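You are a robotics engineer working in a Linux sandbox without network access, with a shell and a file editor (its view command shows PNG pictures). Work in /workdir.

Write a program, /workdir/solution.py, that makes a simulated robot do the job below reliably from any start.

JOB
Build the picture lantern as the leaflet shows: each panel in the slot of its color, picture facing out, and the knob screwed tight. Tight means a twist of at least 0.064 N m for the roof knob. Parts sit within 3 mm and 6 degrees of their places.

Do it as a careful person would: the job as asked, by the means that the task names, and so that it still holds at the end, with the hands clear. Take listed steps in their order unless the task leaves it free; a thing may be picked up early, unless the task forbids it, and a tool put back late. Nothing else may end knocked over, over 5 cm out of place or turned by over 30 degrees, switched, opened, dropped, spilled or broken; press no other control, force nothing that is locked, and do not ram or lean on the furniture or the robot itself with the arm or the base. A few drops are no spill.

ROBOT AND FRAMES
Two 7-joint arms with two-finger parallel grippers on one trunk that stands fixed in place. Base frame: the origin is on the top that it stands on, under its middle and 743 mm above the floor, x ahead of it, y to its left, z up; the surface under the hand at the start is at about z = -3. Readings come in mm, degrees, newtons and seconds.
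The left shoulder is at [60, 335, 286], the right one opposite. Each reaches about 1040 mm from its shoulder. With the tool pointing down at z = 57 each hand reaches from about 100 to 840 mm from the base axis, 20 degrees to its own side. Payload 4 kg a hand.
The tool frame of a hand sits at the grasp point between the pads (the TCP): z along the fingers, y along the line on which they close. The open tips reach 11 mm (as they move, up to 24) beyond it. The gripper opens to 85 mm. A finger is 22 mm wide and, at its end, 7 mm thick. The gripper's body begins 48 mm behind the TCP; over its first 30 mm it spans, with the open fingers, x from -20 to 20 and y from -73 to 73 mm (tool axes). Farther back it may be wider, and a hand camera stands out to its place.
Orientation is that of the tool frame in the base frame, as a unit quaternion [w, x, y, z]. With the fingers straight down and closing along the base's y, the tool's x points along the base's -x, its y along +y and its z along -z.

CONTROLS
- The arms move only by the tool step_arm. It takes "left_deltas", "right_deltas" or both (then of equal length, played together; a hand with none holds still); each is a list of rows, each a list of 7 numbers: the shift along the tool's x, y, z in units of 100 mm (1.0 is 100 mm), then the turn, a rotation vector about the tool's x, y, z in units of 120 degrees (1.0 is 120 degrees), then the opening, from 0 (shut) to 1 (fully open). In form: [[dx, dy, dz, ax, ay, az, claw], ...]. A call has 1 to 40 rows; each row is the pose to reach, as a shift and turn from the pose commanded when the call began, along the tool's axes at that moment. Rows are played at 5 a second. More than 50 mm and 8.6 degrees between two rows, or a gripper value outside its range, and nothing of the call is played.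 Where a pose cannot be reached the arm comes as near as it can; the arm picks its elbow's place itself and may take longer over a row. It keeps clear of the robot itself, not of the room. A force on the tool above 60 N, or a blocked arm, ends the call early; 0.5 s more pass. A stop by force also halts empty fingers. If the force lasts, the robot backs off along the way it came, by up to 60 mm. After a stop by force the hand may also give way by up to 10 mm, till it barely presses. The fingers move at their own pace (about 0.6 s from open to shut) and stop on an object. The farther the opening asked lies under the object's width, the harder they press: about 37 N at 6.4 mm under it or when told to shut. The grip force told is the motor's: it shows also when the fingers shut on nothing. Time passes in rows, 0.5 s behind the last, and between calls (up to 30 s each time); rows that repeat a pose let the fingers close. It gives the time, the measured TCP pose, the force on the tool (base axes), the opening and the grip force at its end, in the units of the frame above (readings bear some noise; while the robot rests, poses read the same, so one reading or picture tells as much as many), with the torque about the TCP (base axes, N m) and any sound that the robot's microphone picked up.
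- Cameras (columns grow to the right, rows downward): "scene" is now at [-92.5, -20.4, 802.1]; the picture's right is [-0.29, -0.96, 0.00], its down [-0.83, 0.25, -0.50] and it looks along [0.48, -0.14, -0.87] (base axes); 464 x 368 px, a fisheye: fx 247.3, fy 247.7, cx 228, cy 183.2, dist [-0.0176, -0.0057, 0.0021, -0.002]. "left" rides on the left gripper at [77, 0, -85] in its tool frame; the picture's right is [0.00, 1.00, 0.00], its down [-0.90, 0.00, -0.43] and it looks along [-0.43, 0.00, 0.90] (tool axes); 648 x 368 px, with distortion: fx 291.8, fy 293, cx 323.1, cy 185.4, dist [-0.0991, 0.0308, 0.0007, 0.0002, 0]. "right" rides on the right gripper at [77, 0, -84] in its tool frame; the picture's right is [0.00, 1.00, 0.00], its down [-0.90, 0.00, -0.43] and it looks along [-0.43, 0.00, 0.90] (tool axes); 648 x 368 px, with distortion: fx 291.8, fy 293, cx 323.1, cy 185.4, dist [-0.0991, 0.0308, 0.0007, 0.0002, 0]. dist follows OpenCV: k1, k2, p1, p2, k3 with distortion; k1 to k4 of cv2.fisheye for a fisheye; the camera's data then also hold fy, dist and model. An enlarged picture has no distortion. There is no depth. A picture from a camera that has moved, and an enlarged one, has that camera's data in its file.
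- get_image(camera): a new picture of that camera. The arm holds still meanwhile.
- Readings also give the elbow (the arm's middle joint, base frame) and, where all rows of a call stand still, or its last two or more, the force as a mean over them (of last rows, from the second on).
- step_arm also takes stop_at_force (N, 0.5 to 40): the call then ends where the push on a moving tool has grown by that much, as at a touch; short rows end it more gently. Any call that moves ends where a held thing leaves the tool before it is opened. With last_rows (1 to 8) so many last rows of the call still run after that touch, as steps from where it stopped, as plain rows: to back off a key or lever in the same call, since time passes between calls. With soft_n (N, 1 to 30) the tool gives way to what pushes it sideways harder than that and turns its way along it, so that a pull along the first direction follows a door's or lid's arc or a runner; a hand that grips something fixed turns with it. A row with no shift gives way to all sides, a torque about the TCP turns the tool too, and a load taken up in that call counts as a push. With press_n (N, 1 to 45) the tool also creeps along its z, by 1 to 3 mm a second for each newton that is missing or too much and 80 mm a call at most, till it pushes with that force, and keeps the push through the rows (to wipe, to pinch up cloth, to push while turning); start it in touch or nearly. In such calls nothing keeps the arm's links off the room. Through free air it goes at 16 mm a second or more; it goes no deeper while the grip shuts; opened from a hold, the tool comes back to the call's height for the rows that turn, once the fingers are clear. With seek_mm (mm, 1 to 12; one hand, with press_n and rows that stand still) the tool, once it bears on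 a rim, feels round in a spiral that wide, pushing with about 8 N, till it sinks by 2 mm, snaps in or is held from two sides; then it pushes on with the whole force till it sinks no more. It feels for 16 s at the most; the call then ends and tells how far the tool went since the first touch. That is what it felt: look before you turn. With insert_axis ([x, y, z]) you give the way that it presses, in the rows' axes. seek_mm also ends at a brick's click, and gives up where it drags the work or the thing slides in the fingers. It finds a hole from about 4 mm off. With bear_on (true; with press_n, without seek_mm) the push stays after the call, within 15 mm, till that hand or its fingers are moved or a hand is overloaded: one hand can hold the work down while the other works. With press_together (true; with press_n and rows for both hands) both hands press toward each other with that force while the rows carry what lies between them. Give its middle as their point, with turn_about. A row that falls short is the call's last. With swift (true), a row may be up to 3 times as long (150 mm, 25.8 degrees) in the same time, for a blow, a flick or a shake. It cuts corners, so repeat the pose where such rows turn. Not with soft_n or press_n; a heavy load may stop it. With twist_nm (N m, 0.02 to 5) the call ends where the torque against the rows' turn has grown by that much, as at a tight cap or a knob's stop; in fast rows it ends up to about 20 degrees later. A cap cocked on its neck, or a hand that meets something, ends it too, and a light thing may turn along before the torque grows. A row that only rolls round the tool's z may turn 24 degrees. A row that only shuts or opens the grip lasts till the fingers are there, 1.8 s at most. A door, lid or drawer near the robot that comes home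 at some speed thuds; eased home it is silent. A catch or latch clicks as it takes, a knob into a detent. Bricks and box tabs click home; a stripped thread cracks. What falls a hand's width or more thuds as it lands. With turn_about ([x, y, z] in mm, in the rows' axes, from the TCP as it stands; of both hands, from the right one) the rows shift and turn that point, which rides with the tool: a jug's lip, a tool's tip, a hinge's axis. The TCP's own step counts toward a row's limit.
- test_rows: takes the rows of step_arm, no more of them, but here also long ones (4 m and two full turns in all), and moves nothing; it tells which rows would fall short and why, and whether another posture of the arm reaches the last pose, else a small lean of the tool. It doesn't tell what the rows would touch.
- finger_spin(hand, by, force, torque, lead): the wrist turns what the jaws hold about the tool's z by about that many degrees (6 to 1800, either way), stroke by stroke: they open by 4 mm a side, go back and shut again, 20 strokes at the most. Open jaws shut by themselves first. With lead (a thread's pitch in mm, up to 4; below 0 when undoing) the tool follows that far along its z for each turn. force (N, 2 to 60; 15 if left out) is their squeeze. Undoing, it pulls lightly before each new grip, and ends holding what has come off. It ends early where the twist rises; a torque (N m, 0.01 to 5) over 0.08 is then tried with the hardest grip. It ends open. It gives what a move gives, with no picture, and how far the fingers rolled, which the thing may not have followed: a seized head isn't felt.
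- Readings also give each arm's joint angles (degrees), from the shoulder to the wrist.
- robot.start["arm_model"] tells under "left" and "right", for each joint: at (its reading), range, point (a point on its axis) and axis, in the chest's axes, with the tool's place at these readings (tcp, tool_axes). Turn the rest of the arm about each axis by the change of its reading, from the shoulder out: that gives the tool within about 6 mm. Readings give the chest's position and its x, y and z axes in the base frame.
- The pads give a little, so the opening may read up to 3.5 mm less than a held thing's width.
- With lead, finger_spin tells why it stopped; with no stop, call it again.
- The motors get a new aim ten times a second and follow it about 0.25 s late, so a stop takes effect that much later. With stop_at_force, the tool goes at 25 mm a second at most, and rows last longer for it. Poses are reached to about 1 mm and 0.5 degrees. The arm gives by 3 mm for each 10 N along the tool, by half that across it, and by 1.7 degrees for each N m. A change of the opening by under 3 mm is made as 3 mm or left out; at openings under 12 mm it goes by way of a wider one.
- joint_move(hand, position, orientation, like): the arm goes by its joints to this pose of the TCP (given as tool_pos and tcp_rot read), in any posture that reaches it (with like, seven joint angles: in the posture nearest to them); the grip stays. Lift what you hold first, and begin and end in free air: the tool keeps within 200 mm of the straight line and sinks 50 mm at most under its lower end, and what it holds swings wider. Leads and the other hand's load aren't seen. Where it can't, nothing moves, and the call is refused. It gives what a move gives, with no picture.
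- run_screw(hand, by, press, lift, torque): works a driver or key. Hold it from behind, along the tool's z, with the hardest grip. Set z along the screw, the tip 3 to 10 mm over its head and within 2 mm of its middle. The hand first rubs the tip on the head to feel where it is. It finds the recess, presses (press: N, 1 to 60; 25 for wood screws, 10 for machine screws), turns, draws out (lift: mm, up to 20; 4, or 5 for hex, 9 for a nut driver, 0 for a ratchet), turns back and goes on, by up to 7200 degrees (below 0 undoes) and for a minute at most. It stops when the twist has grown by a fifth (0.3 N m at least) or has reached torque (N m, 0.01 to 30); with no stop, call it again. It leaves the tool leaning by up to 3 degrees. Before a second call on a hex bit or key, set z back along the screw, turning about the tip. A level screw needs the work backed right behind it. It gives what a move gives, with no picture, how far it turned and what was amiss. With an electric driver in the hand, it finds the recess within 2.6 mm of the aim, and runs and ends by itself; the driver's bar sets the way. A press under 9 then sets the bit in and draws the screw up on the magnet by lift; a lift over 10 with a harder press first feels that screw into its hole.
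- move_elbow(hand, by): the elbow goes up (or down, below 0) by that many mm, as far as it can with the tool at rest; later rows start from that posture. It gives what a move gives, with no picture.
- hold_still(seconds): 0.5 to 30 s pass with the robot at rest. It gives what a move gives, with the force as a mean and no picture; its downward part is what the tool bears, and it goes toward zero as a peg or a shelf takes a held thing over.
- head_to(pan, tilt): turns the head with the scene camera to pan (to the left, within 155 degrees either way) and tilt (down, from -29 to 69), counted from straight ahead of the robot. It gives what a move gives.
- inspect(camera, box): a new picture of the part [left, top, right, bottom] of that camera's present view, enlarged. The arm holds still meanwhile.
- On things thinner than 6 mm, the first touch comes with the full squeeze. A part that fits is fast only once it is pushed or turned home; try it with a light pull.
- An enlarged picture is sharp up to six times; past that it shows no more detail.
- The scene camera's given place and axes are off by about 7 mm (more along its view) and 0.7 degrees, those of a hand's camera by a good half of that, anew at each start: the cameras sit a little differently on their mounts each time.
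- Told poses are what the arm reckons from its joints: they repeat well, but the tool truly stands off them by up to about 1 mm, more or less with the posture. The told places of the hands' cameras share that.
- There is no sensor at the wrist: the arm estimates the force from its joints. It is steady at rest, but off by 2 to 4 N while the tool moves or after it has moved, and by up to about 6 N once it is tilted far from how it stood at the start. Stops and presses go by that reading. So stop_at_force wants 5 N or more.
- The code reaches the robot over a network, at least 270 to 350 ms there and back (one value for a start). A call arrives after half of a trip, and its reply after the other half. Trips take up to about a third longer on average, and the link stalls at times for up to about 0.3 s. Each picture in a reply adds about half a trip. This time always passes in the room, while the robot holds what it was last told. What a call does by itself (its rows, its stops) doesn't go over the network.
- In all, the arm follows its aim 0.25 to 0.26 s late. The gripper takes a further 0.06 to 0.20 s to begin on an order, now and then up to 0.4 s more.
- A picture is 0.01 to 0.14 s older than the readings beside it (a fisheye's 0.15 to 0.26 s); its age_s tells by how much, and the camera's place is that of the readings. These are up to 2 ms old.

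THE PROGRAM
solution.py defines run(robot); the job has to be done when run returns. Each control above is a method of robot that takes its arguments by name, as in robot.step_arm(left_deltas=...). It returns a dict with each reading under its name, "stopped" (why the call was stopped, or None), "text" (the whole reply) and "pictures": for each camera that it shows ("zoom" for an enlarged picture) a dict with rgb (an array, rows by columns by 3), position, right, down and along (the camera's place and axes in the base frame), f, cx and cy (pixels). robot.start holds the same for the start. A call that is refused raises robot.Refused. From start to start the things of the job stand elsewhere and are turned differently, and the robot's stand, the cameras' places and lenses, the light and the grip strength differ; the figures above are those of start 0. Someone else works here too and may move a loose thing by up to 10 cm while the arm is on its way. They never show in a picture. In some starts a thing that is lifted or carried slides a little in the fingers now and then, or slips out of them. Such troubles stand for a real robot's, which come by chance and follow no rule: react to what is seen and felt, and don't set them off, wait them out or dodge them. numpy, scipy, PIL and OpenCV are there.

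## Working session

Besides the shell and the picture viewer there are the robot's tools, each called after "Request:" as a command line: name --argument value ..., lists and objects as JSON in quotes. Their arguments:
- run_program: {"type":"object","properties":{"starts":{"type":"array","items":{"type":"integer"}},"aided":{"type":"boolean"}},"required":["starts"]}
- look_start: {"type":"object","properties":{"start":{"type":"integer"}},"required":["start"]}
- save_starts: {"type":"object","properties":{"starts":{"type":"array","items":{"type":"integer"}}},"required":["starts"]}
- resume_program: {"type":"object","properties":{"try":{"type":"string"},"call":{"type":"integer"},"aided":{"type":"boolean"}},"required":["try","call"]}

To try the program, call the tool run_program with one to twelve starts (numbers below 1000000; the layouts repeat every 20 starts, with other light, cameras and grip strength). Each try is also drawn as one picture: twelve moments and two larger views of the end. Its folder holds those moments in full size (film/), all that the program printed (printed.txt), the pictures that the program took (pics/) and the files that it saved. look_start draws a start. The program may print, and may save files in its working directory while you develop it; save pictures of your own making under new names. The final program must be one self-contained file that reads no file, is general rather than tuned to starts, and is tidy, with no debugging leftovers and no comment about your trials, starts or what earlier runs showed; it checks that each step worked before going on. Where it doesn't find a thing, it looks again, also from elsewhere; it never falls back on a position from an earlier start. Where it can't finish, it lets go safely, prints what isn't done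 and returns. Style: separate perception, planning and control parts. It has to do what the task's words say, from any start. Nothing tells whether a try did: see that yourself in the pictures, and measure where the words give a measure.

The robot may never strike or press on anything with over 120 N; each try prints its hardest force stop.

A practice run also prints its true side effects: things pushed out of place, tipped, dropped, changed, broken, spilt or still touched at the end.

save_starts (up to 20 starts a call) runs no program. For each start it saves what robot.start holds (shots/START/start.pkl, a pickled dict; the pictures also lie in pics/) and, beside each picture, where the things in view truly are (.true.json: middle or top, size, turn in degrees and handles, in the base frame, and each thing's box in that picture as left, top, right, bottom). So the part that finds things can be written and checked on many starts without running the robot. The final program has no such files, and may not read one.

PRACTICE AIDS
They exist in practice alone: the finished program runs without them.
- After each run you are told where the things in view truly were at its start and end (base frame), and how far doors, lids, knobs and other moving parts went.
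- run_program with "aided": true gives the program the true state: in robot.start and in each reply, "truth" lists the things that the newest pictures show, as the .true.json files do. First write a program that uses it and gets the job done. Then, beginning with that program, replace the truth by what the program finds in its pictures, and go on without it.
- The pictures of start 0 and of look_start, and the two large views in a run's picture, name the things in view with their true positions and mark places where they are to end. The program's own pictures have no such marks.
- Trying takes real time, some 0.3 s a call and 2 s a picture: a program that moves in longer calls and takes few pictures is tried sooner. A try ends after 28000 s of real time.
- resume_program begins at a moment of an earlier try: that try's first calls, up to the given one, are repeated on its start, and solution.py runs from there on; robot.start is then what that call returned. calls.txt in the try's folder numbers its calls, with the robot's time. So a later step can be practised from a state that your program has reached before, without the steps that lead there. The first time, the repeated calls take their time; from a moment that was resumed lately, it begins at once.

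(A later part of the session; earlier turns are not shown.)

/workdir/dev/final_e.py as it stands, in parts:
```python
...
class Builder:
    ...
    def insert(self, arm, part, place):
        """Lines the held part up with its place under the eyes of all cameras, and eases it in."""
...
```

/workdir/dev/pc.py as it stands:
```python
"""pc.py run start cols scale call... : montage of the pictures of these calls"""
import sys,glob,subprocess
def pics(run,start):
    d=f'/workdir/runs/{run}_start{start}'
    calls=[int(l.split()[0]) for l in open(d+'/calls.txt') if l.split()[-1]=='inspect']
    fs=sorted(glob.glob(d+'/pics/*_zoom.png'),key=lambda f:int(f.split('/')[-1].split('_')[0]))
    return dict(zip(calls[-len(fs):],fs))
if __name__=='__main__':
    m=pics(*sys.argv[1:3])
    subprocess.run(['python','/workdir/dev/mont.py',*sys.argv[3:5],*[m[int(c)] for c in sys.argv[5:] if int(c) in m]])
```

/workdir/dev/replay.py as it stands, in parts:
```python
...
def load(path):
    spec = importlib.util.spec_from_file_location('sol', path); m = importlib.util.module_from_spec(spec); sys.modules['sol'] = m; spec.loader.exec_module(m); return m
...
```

```bash
cd /workdir && cat dev/mont.py && ls runs/059_start118 && ls runs/059_start118/film && ls runs/059_start118/pics | head -8 && ls runs/059_start118/pics | wc -l && f=$(ls runs/059_start118/pics/*zoom.json | head -1) && cat $f | head -c 900; echo; grep -n "^def \|^class \|    def " solution.py | tail -70; tail -75 solution.py
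```

```text
import sys,cv2,numpy as np,os
def mont(files,out,cols=2,scale=1.0):
    ims=[cv2.imread(f) for f in files]
    ims=[cv2.resize(i,None,fx=scale,fy=scale,interpolation=cv2.INTER_CUBIC if scale>=1 else cv2.INTER_AREA) for i in ims]
    H=max(i.shape[0] for i in ims); W=max(i.shape[1] for i in ims)
    rows=(len(ims)+cols-1)//cols
    M=np.zeros((rows*H,cols*W,3),np.uint8)
    for k,(i,f) in enumerate(zip(ims,files)):
        cv2.putText(i,os.path.basename(f),(3,14),0,0.45,(0,0,255),1)
        M[k//cols*H:k//cols*H+i.shape[0],k%cols*W:k%cols*W+i.shape[1]]=i
    cv2.imwrite(out,M); print(M.shape)
if __name__=='__main__':
    mont(sys.argv[3:],'/workdir/dev/v.png',int(sys.argv[1]),float(sys.argv[2]))
calls.txt
film
film.png
pics
printed.txt
solution.py
00_0s.png
01_33s.png
02_74s.png
03_118s.png
04_188s.png
05_268s.png
06_335s.png
07_479s.png
08_659s.png
09_825s.png
10_968s.png
11_1130s.png
000_left.json
000_left.png
000_right.json
000_right.png
000_scene.json
000_scene.png
002_scene.json
002_scene.png
586
{"position": [-97.3, -0.0, 795.2], "right": [0.0, -1.0, 0.0], "down": [-0.914, 0.0, -0.4058], "along": [0.4058, 0.0, -0.914], "f": 657.1, "cx": 436.3, "cy": 210.7, "age_s": 0.171}
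1164:        def place_cost(grip, place):
1167:        def route_cost(side, grip, place):
1170:        def onward_cost(place):
1184:    def reach_costs(self, pose, places):
1186:        def reach_cost(model, tools):
1206:    def crowding(self, pose, grip, opening, dread):
1221:    def route_cost(self, model, pose, grip, place):
1236:class Arm:
1239:    def __init__(self, robot, side):
1246:    def tool(self):
1252:    def width(self):
1256:    def joints(self):
1260:    def elbow_swing(self):
1265:    def parked(self):
1269:    def body(self):
1272:    def call(self, control, **arguments):
1277:    def follow(self, poses, pace=45.0, **options):
1291:    def move(self, poses, **options):
1301:    def feel_to(self, target):
1309:    def feel_for_ground(self, width):
1318:    def travel(self, target, bodies, floor, load=()):
1332:    def untangle(self):
1344:    def set_opening(self, opening):
1348:    def back_off(self):
1351:    def release(self):
1355:    def is_loaded(self):
1365:    def screw(self):
1376:class Lookout:
1379:    def __init__(self, robot, arms, bench):
1385:    def level(self):
1389:    def other(self, arm):
1392:    def surroundings(self, arm, *without):
1397:    def send(self, arm, tool):
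1400:    def park(self, *arms):
1408:    def aim(self, arm, subject, points, wish, partner=None):
1421:    def overviews(self, part):
1432:    def candidates(self, part, most_tilt=180):
1434:        def closer_look(camera, point):
1455:    def likelihood(self, part, pose):
1457:        def depth(bodies):
1464:    def distinctness(self, part, pose, views):
1470:    def find_base(self):
1501:    def take_stock(self, loose):
1510:    def follow_base(self, riders):
1524:    def has_moved(self, part):
1531:    def locate(self, part):
1537:    def look_in_racks(self, panel):
1544:    def examine(self, part):
1556:    def look_from_two_sides(self, part):
1577:    def confirm(self, arm, part):
1587:    def measure(self, part, holder, tool=None):
1620:class Builder:
1623:    def __init__(self, robot):
1630:    def build(self):
1637:    def survey(self):
1645:    def install(self, part):
1659:    def check_roof(self):
1665:    def transfer(self, part):
1693:    def is_seated(self, part):
1699:    def pick(self, arm, part, grip):
1717:    def deliver(self, arm, part, place):
1727:    def guide(self, arm, part, poses, **options):
1733:    def keep_track(self, arm, part, hold):
1740:    def carry(self, arm, part, place):
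1749:    def watch(self, arm, part, place):
1755:    def insert(self, arm, part, place):
1775:    def tighten(self, arm):
1795:    def let_go(self, part):
1805:    def set_aside(self, arm, part):
1819:def run(robot):

    def insert(self, arm, part, place):
        """Lines the held part up with its place under the eyes of all cameras, and eases it in."""
        self.watch(arm, part, place)
        aims = itertools.cycle(place.moved(shift(*offset)) for offset in AIMS)
        aim, leeway = next(aims), max(1.5, 70 / part.shape.radius)
        for count in range(30):
            self.lookout.measure(part, place.holder, arm.tool)
            if place.holds(part):
                return
            beside, above, turned = aim.misfit(part)
            start, *way = way_in(aim.facing(part))
            if above < place.depth + 1:
                self.guide(arm, part, [shift(z=place.depth + 5 - above) @ part.pose], pace=4)
            elif beside > 0.8 + count / 40 or turned > leeway + count / 4 or above > place.depth + 6:
                self.guide(arm, part, [shift(z=5) @ start, start], pace=5, stop_at_force=8)
            else:
                self.guide(arm, part, way, pace=2, stop_at_force=6)
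                aim = next(aims)
        raise Trouble(f"the {part.name} did not go in")

    def tighten(self, arm):
        """Screws the knob down until it has taken the full twist twice, and then turns the roof square again."""
        knob, roof = self.bench.knob, self.bench.roof
        roll, twists = heading(-arm.tool[:3, 0]), 0
        for stroke in range(30):
            twists = twists + 1 if arm.screw() else 0
            self.lookout.measure(knob, roof, arm.tool)
            over = shift(*apply(knob.pose, (finger_reach(KNOB_WIDTH) + 3.5) * UP))
            arm.move([over @ turn(z=roll + back) @ DOWN for back in (-45, 60)])
            if twists == 2 or knob.seat.misfit(knob)[1] > max(THREAD_LENGTH + 1 - stroke * THREAD_PITCH / 4, 2):
                break
        if twists < 2 or not knob.seat.holds(knob):
            raise Trouble("the knob does not run down its thread")
        arm.set_opening(KNOB_WIDTH - knob.squeeze)
        for _ in range(3):
            self.lookout.measure(roof, self.bench.base, arm.tool)
            if max(roof.seat.misfit(roof)) < 1.2:
                break
            self.guide(arm, roof, [roof.seat.facing(roof).pose] * 2, stop_at_force=8)

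    def let_go(self, part):
        """After a mishap: puts down what a hand still holds, and draws the hands back."""
        for arm in self.arms.values():
            if arm.is_loaded() and not self.bench.on_stud(part):
                self.set_aside(arm, part)
            if arm.is_loaded():
                arm.release()
            elif arm.tool[2, 3] < self.lookout.level + HEADROOM - 5:
                arm.back_off()

    def set_aside(self, arm, part):
        """Puts the held part in a free place, or else lowers it until it touches."""
        try:
            self.lookout.park(self.lookout.other(arm))
            grip = Grip(inv(part.pose) @ arm.tool, arm.width, arm.width, 0)
            if plan := TransferPlanner(part, self.bench, {arm.side: arm.model}, [grip]).plan(first_stage=1):
                self.deliver(arm, part, plan.place)
                return
        except Trouble as trouble:
            print(f"Lowering the {part.name} where it is: {trouble}.")
        if arm.is_loaded():
            arm.follow([placed(arm.tool, np.r_[arm.tool[:2, 3], self.lookout.level])], pace=5, stop_at_force=6)


def run(robot):
    builder = Builder(robot)
    try:
        builder.build()
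    except Trouble as trouble:
        print(f"Stopped: {trouble}. Not done: {', '.join(part.name for part in builder.pending)}.")
    try:
        builder.lookout.park()
    except Trouble as trouble:
        print(f"The hands could not be parked: {trouble}.")
```

```bash
cd /workdir && sed -n 1620,1700p solution.py; for s in 114 115 116 118 119 121 122; do echo $s $(ls runs/059_start$s/film) ; grep -m1 finger_spin runs/059_start$s/calls.txt; done
```

```text
class Builder:
    """Fits the parts one after another, and goes on only when a part is seen to sit right."""

    def __init__(self, robot):
        self.robot, self.bench = robot, Bench()
        self.arms = {side: Arm(robot, side) for side in HANDS}
        self.lookout = Lookout(robot, self.arms, self.bench)
        self.pending = list(self.bench.parts)
        self.failures = []

    def build(self):
        self.survey()
        while self.pending:
            self.install(self.pending[0])
            self.pending.pop(0)
            self.failures.clear()

    def survey(self):
        for _ in range(3):
            try:
                return self.lookout.find_base()
            except Trouble as trouble:
                print(f"Trying again: {trouble}.")
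        raise Trouble("the base could not be measured")

    def install(self, part):
        """Moves a part on, grip by grip, until it is seated."""
        for attempt in range(24):
            try:
                if attempt and part is self.bench.knob:
                    self.check_roof()
                self.lookout.take_stock(self.pending)
                if self.transfer(part):
                    return
            except Trouble as trouble:
                print(f"Trying again: {trouble}.")
                self.let_go(part)
        raise Trouble(f"the {part.name} could not be fitted")

    def check_roof(self):
        """Puts the roof back if a mishap with the knob has unseated it."""
        self.lookout.examine(self.bench.roof)
        if not self.bench.roof_on_panels:
            self.install(self.bench.roof)

    def transfer(self, part):
        """Takes a part to its seat or to a place on the way there; returns whether it is seated."""
        bench, lookout = self.bench, self.lookout
        lookout.examine(part)
        if part.seat.misfit(part)[0] < 5 and part is not bench.knob and self.is_seated(part):
            return True
        models = {side: arm.model for side, arm in self.arms.items()}
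        plan = TransferPlanner(part, bench, models, grips_of(part), self.failures).plan()
        if plan is None:
            raise Trouble(f"no hand can get at the {part.name}")
        arm, place = self.arms[plan.side], plan.place
        self.failures.append((plan.side, part.pose @ plan.grip.tool))
        lookout.park(lookout.other(arm))
        self.pick(arm, part, plan.grip)
        if place.final and part is bench.knob:
            if bench.on_stud(part):
                self.watch(arm, part, place)
            else:
                self.deliver(arm, part, Place(place.holder, place.offset @ shift(z=THREAD_LENGTH), 1))
            self.tighten(arm)
        else:
            self.deliver(arm, part, place)
        arm.release()
        if place.final and not self.is_seated(part):
            raise Trouble(f"the {part.name} does not sit right")
        self.failures.pop()
        return place.final

    def is_seated(self, part):
        """Whether the part is seen to sit in its holder, and that holder in its own."""
        holder = part.seat.holder
        self.lookout.measure(part, holder)
        return part.seat.holds(part) and (holder.seat is None or self.is_seated(holder))

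    def pick(self, arm, part, grip):
        arm.opening, standoff = grip.opening, part.pose @ grip.tool @ shift(z=-STANDOFF)
114 00_0s.png 01_37s.png 02_78s.png 03_121s.png 04_188s.png 05_272s.png 06_351s.png 07_487s.png 08_692s.png 09_861s.png 10_1018s.png 11_1154s.png
388 805.8 s finger_spin
115 00_0s.png 01_35s.png 02_62s.png 03_98s.png 04_168s.png 05_213s.png 06_315s.png 07_398s.png 08_555s.png 09_767s.png 10_862s.png 11_1007s.png
320 655.9 s finger_spin
116 00_0s.png 01_34s.png 02_74s.png 03_128s.png 04_197s.png 05_287s.png 06_399s.png 07_555s.png 08_731s.png 09_902s.png 10_1065s.png 11_1193s.png
399 848.2 s finger_spin
118 00_0s.png 01_33s.png 02_74s.png 03_118s.png 04_188s.png 05_268s.png 06_335s.png 07_479s.png 08_659s.png 09_825s.png 10_968s.png 11_1130s.png
378 775.9 s finger_spin
119 00_0s.png 01_38s.png 02_79s.png 03_103s.png 04_155s.png 05_226s.png 06_320s.png 07_450s.png 08_625s.png 09_737s.png 10_878s.png 11_1004s.png
314 657.8 s finger_spin
121 00_0s.png 01_35s.png 02_64s.png 03_99s.png 04_171s.png 05_220s.png 06_314s.png 07_392s.png 08_541s.png 09_759s.png 10_845s.png 11_987s.png
325 642.0 s finger_spin
122 00_0s.png 01_40s.png 02_67s.png 03_108s.png 04_182s.png 05_231s.png 06_327s.png 07_415s.png 08_580s.png 09_811s.png 10_907s.png 11_1054s.png
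339 697.8 s finger_spin
```

View /workdir/runs/059_start118/film.png

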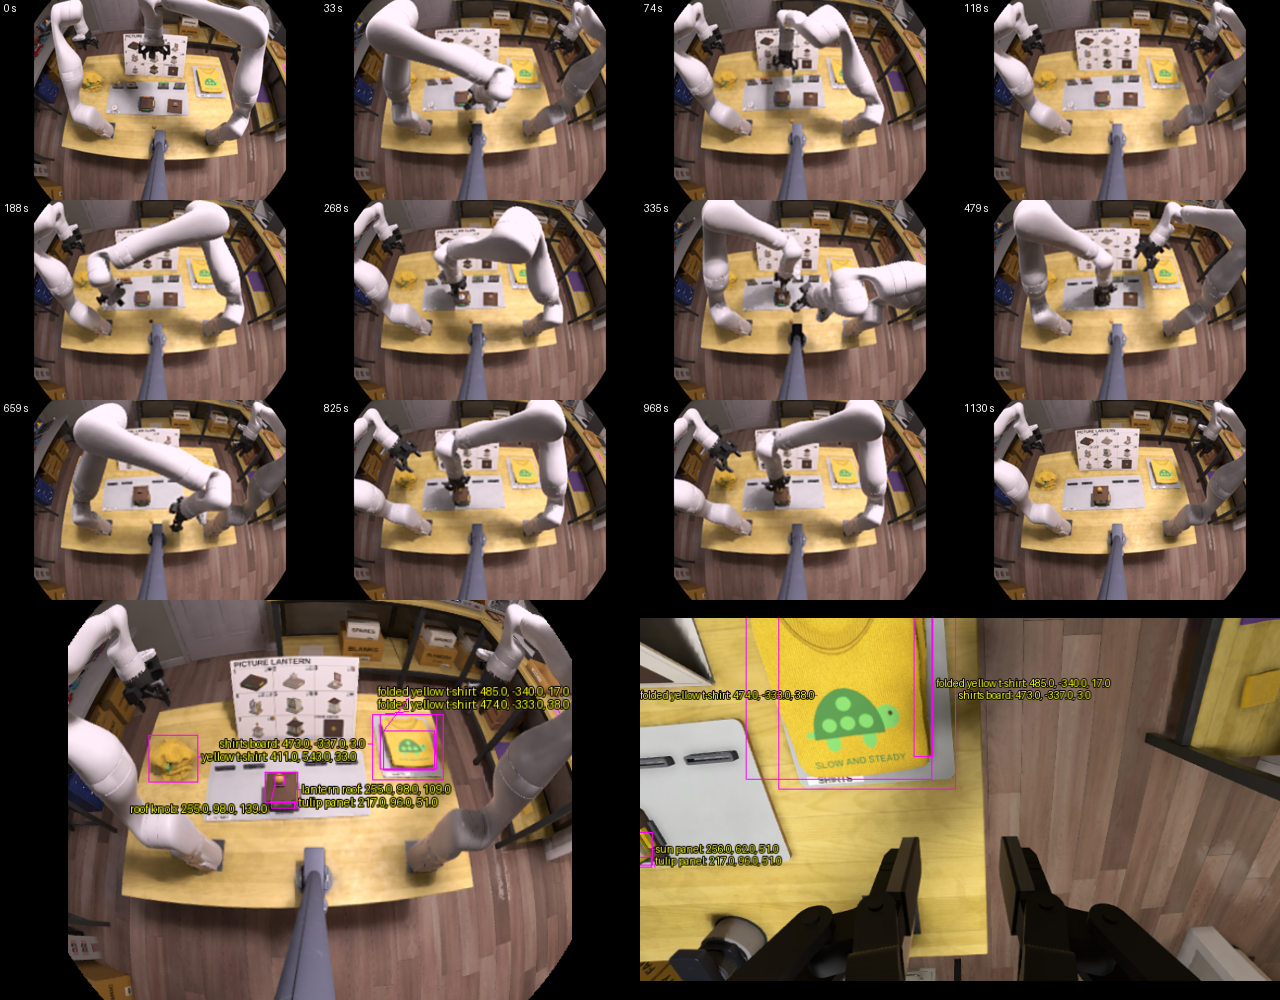

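```bash
cd /workdir && cat > dev/before_roof.py <<'EOF'
import sys,json,cv2,numpy as np
sys.path.insert(0,'/workdir/dev')
from pc import pics
rows=[]
for s in (114,115,116,118,119,121,122):
    d=f'/workdir/runs/059_start{s}'
    L=[l.split() for l in open(d+'/calls.txt') if l.split()[0].isdigit()]
    t={int(l[0]):float(l[1]) for l in L}
    t0=next(float(l[1]) for l in L if l[-1]=='finger_spin')
    m=pics('059',s); sel=[]
    for c,f in m.items():
        j=json.load(open(f[:-4]+'.json'))
        if j['position'][2]>700 and j['f']>1200 and t0-235<t[c]<t0-120: sel.append((c,f))
    idx=np.linspace(0,len(sel)-1,8).round().astype(int)
    row=[]
    for i in idx:
        c,f=sel[i]; im=cv2.imread(f); h,w=im.shape[:2]; k=min(h,w)
        im=cv2.resize(im[(h-k)//2:(h+k)//2,(w-k)//2:(w+k)//2],(200,200),interpolation=cv2.INTER_AREA)
        cv2.putText(im,f'{s}:{c}',(3,14),0,0.5,(0,0,255),1); row.append(im)
    rows.append(np.hstack(row))
cv2.imwrite('/workdir/dev/before_roof.png',np.vstack(rows))
EOF
python dev/before_roof.py
```

```text
(no output)
```

View /workdir/dev/before_roof.png

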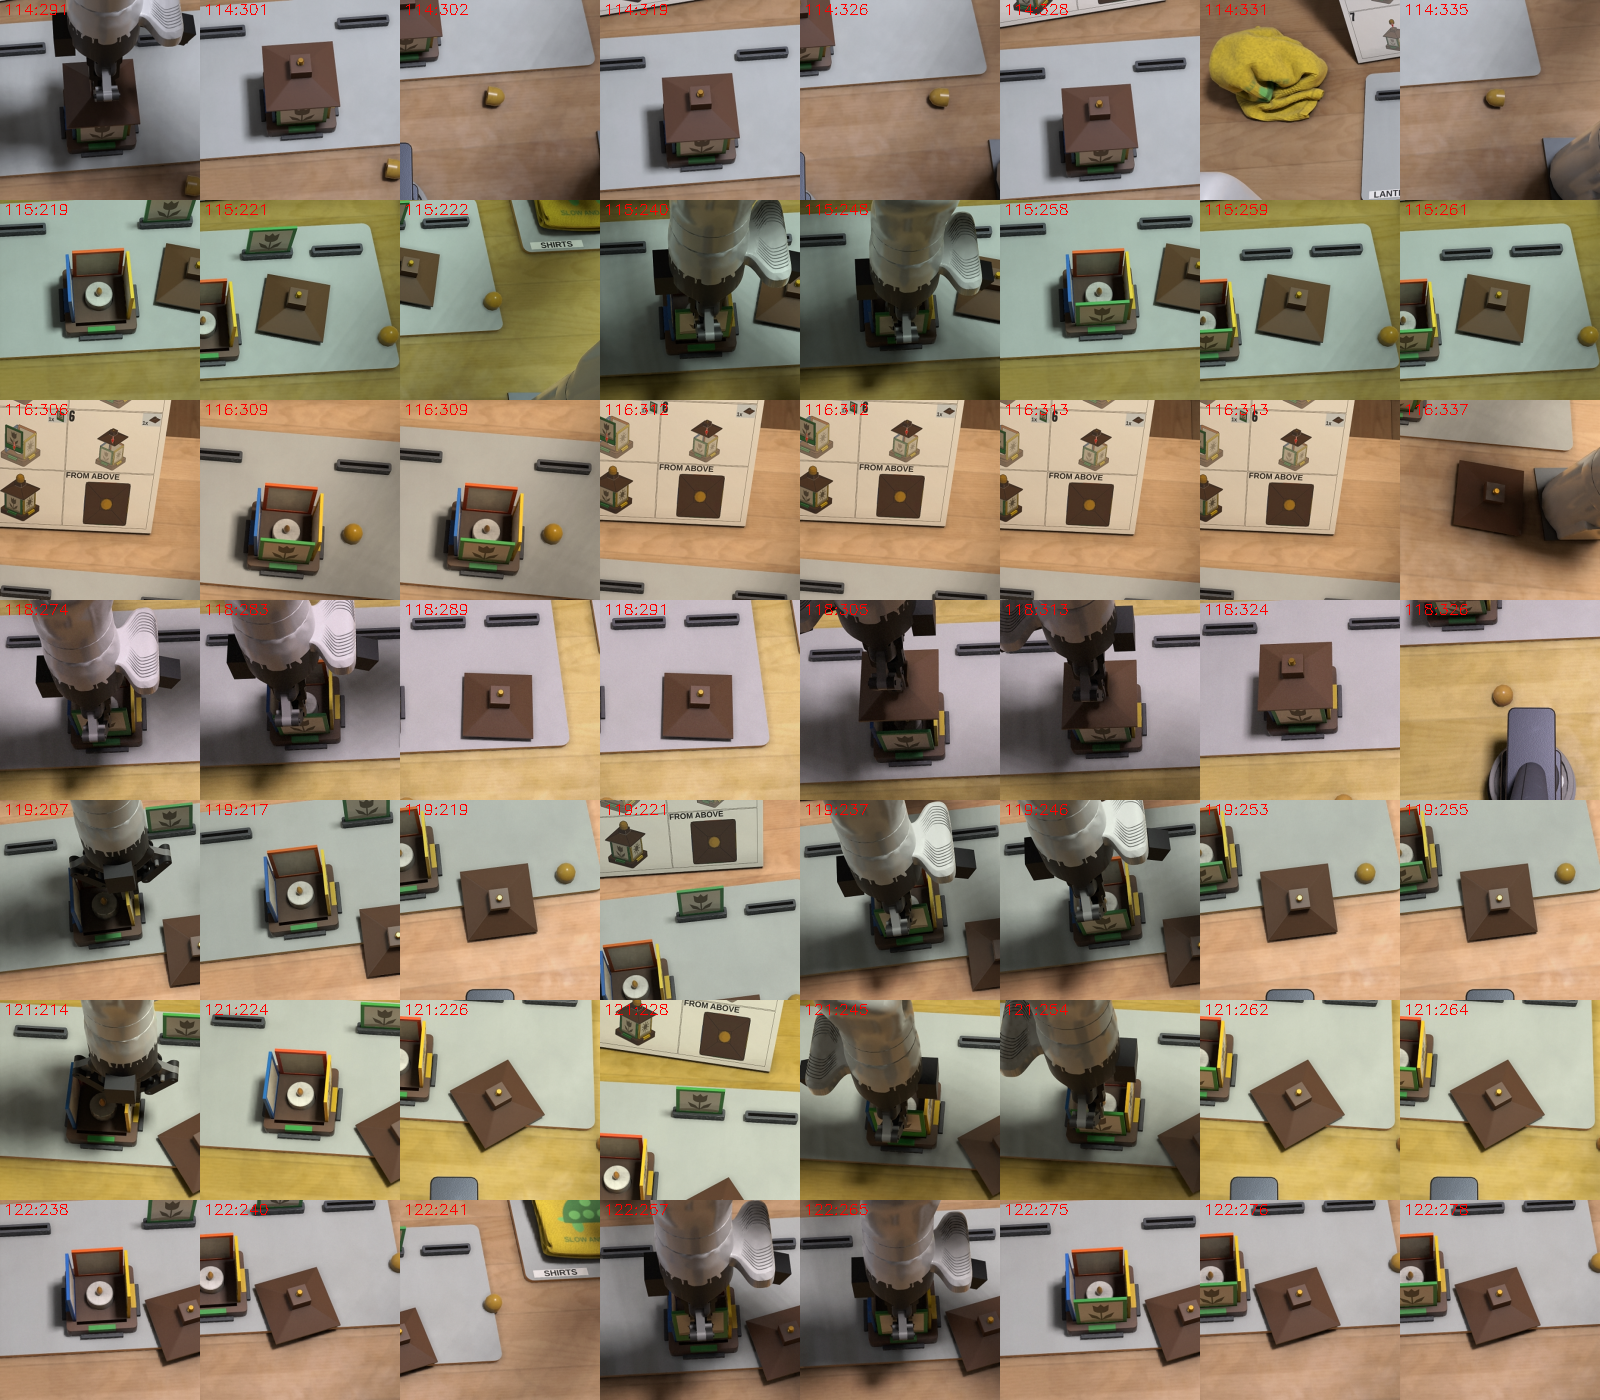

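```bash
cd /workdir && sed -e 's/(114,115,116,118,119,121,122)/(114,118)/' -e 's/t0-235<t\[c\]<t0-120/t0-370<t[c]<t0-245/' -e 's/len(sel)-1,8)/len(sel)-1,10)/' -e 's/(200,200)/(320,320)/' -e 's/rows.append(np.hstack(row))/rows+=[np.hstack(row[:5]),np.hstack(row[5:])]/' -e 's/before_roof.png/before_roof2.png/' dev/before_roof.py > dev/before_roof2.py && python dev/before_roof2.py && cmp solution.py runs/059_start122/solution.py && echo same-as-tried
```

```text
same-as-tried
```

View /workdir/dev/before_roof2.png

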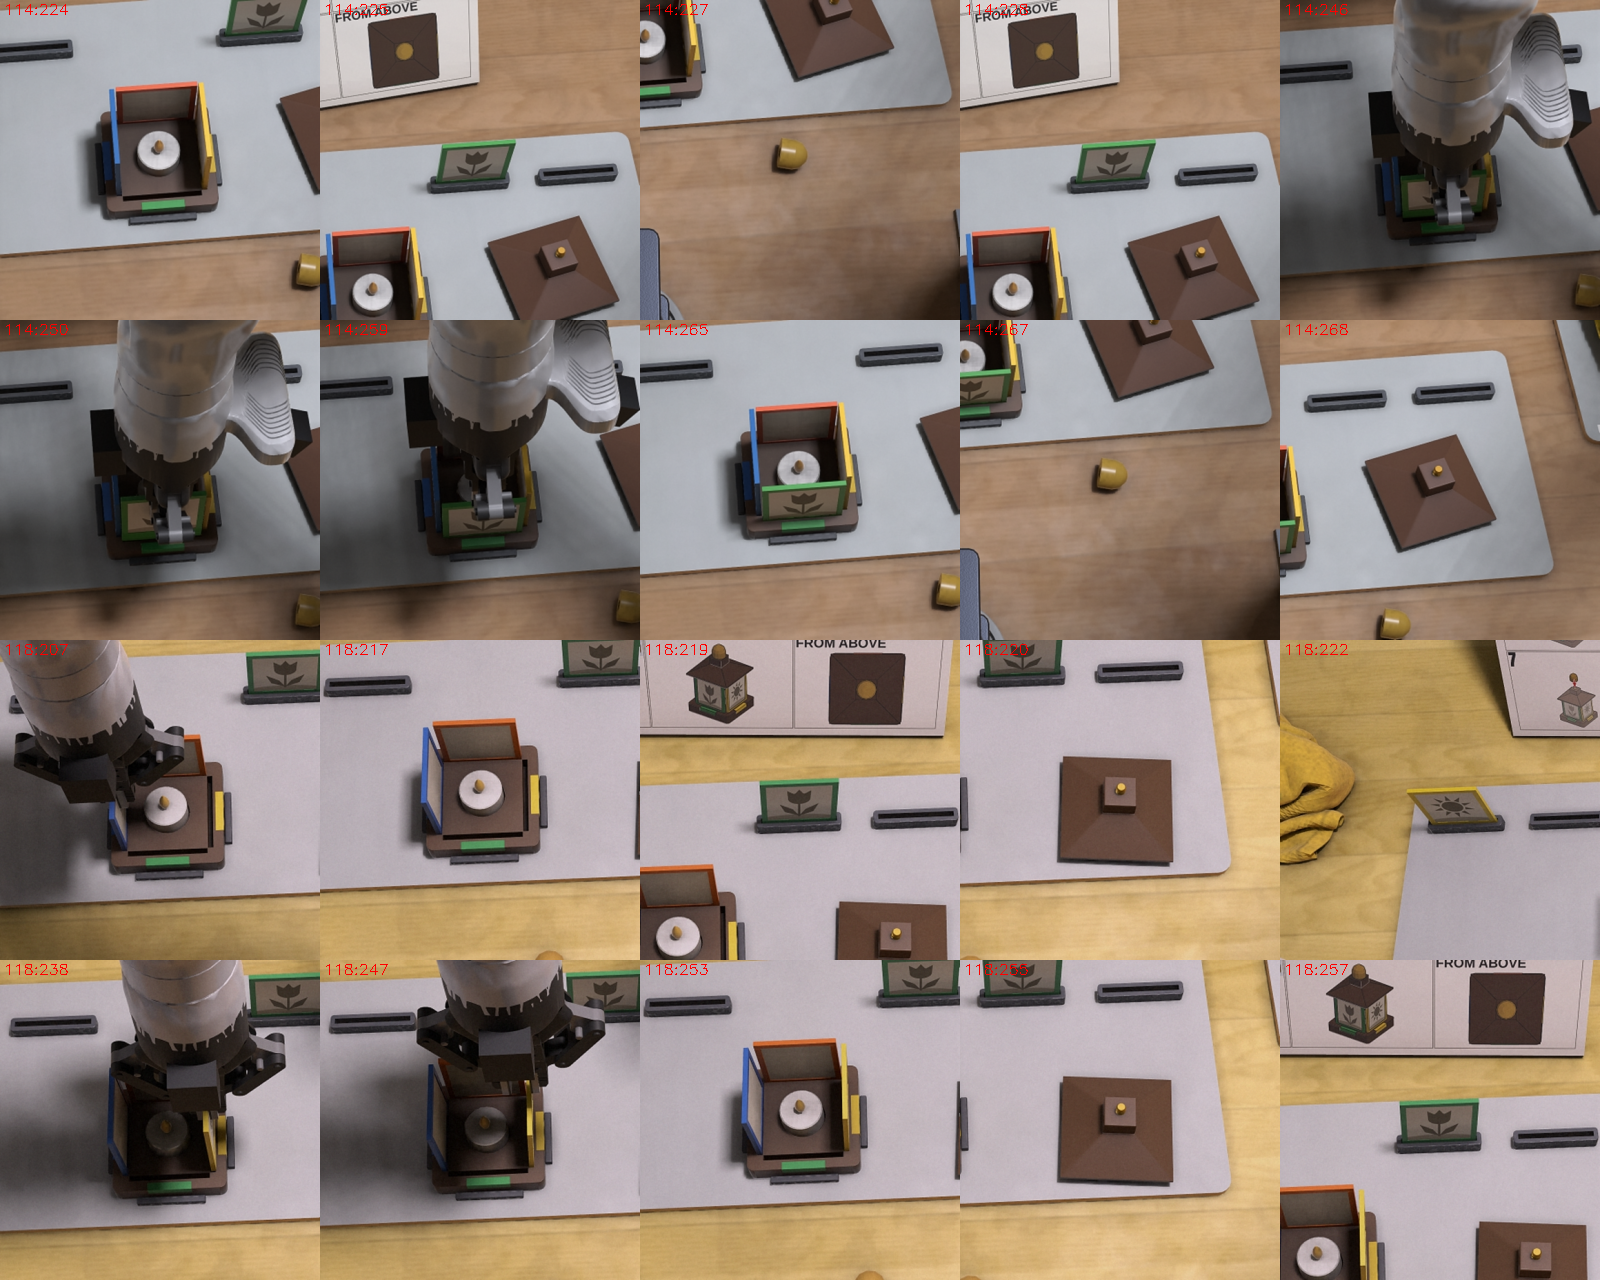

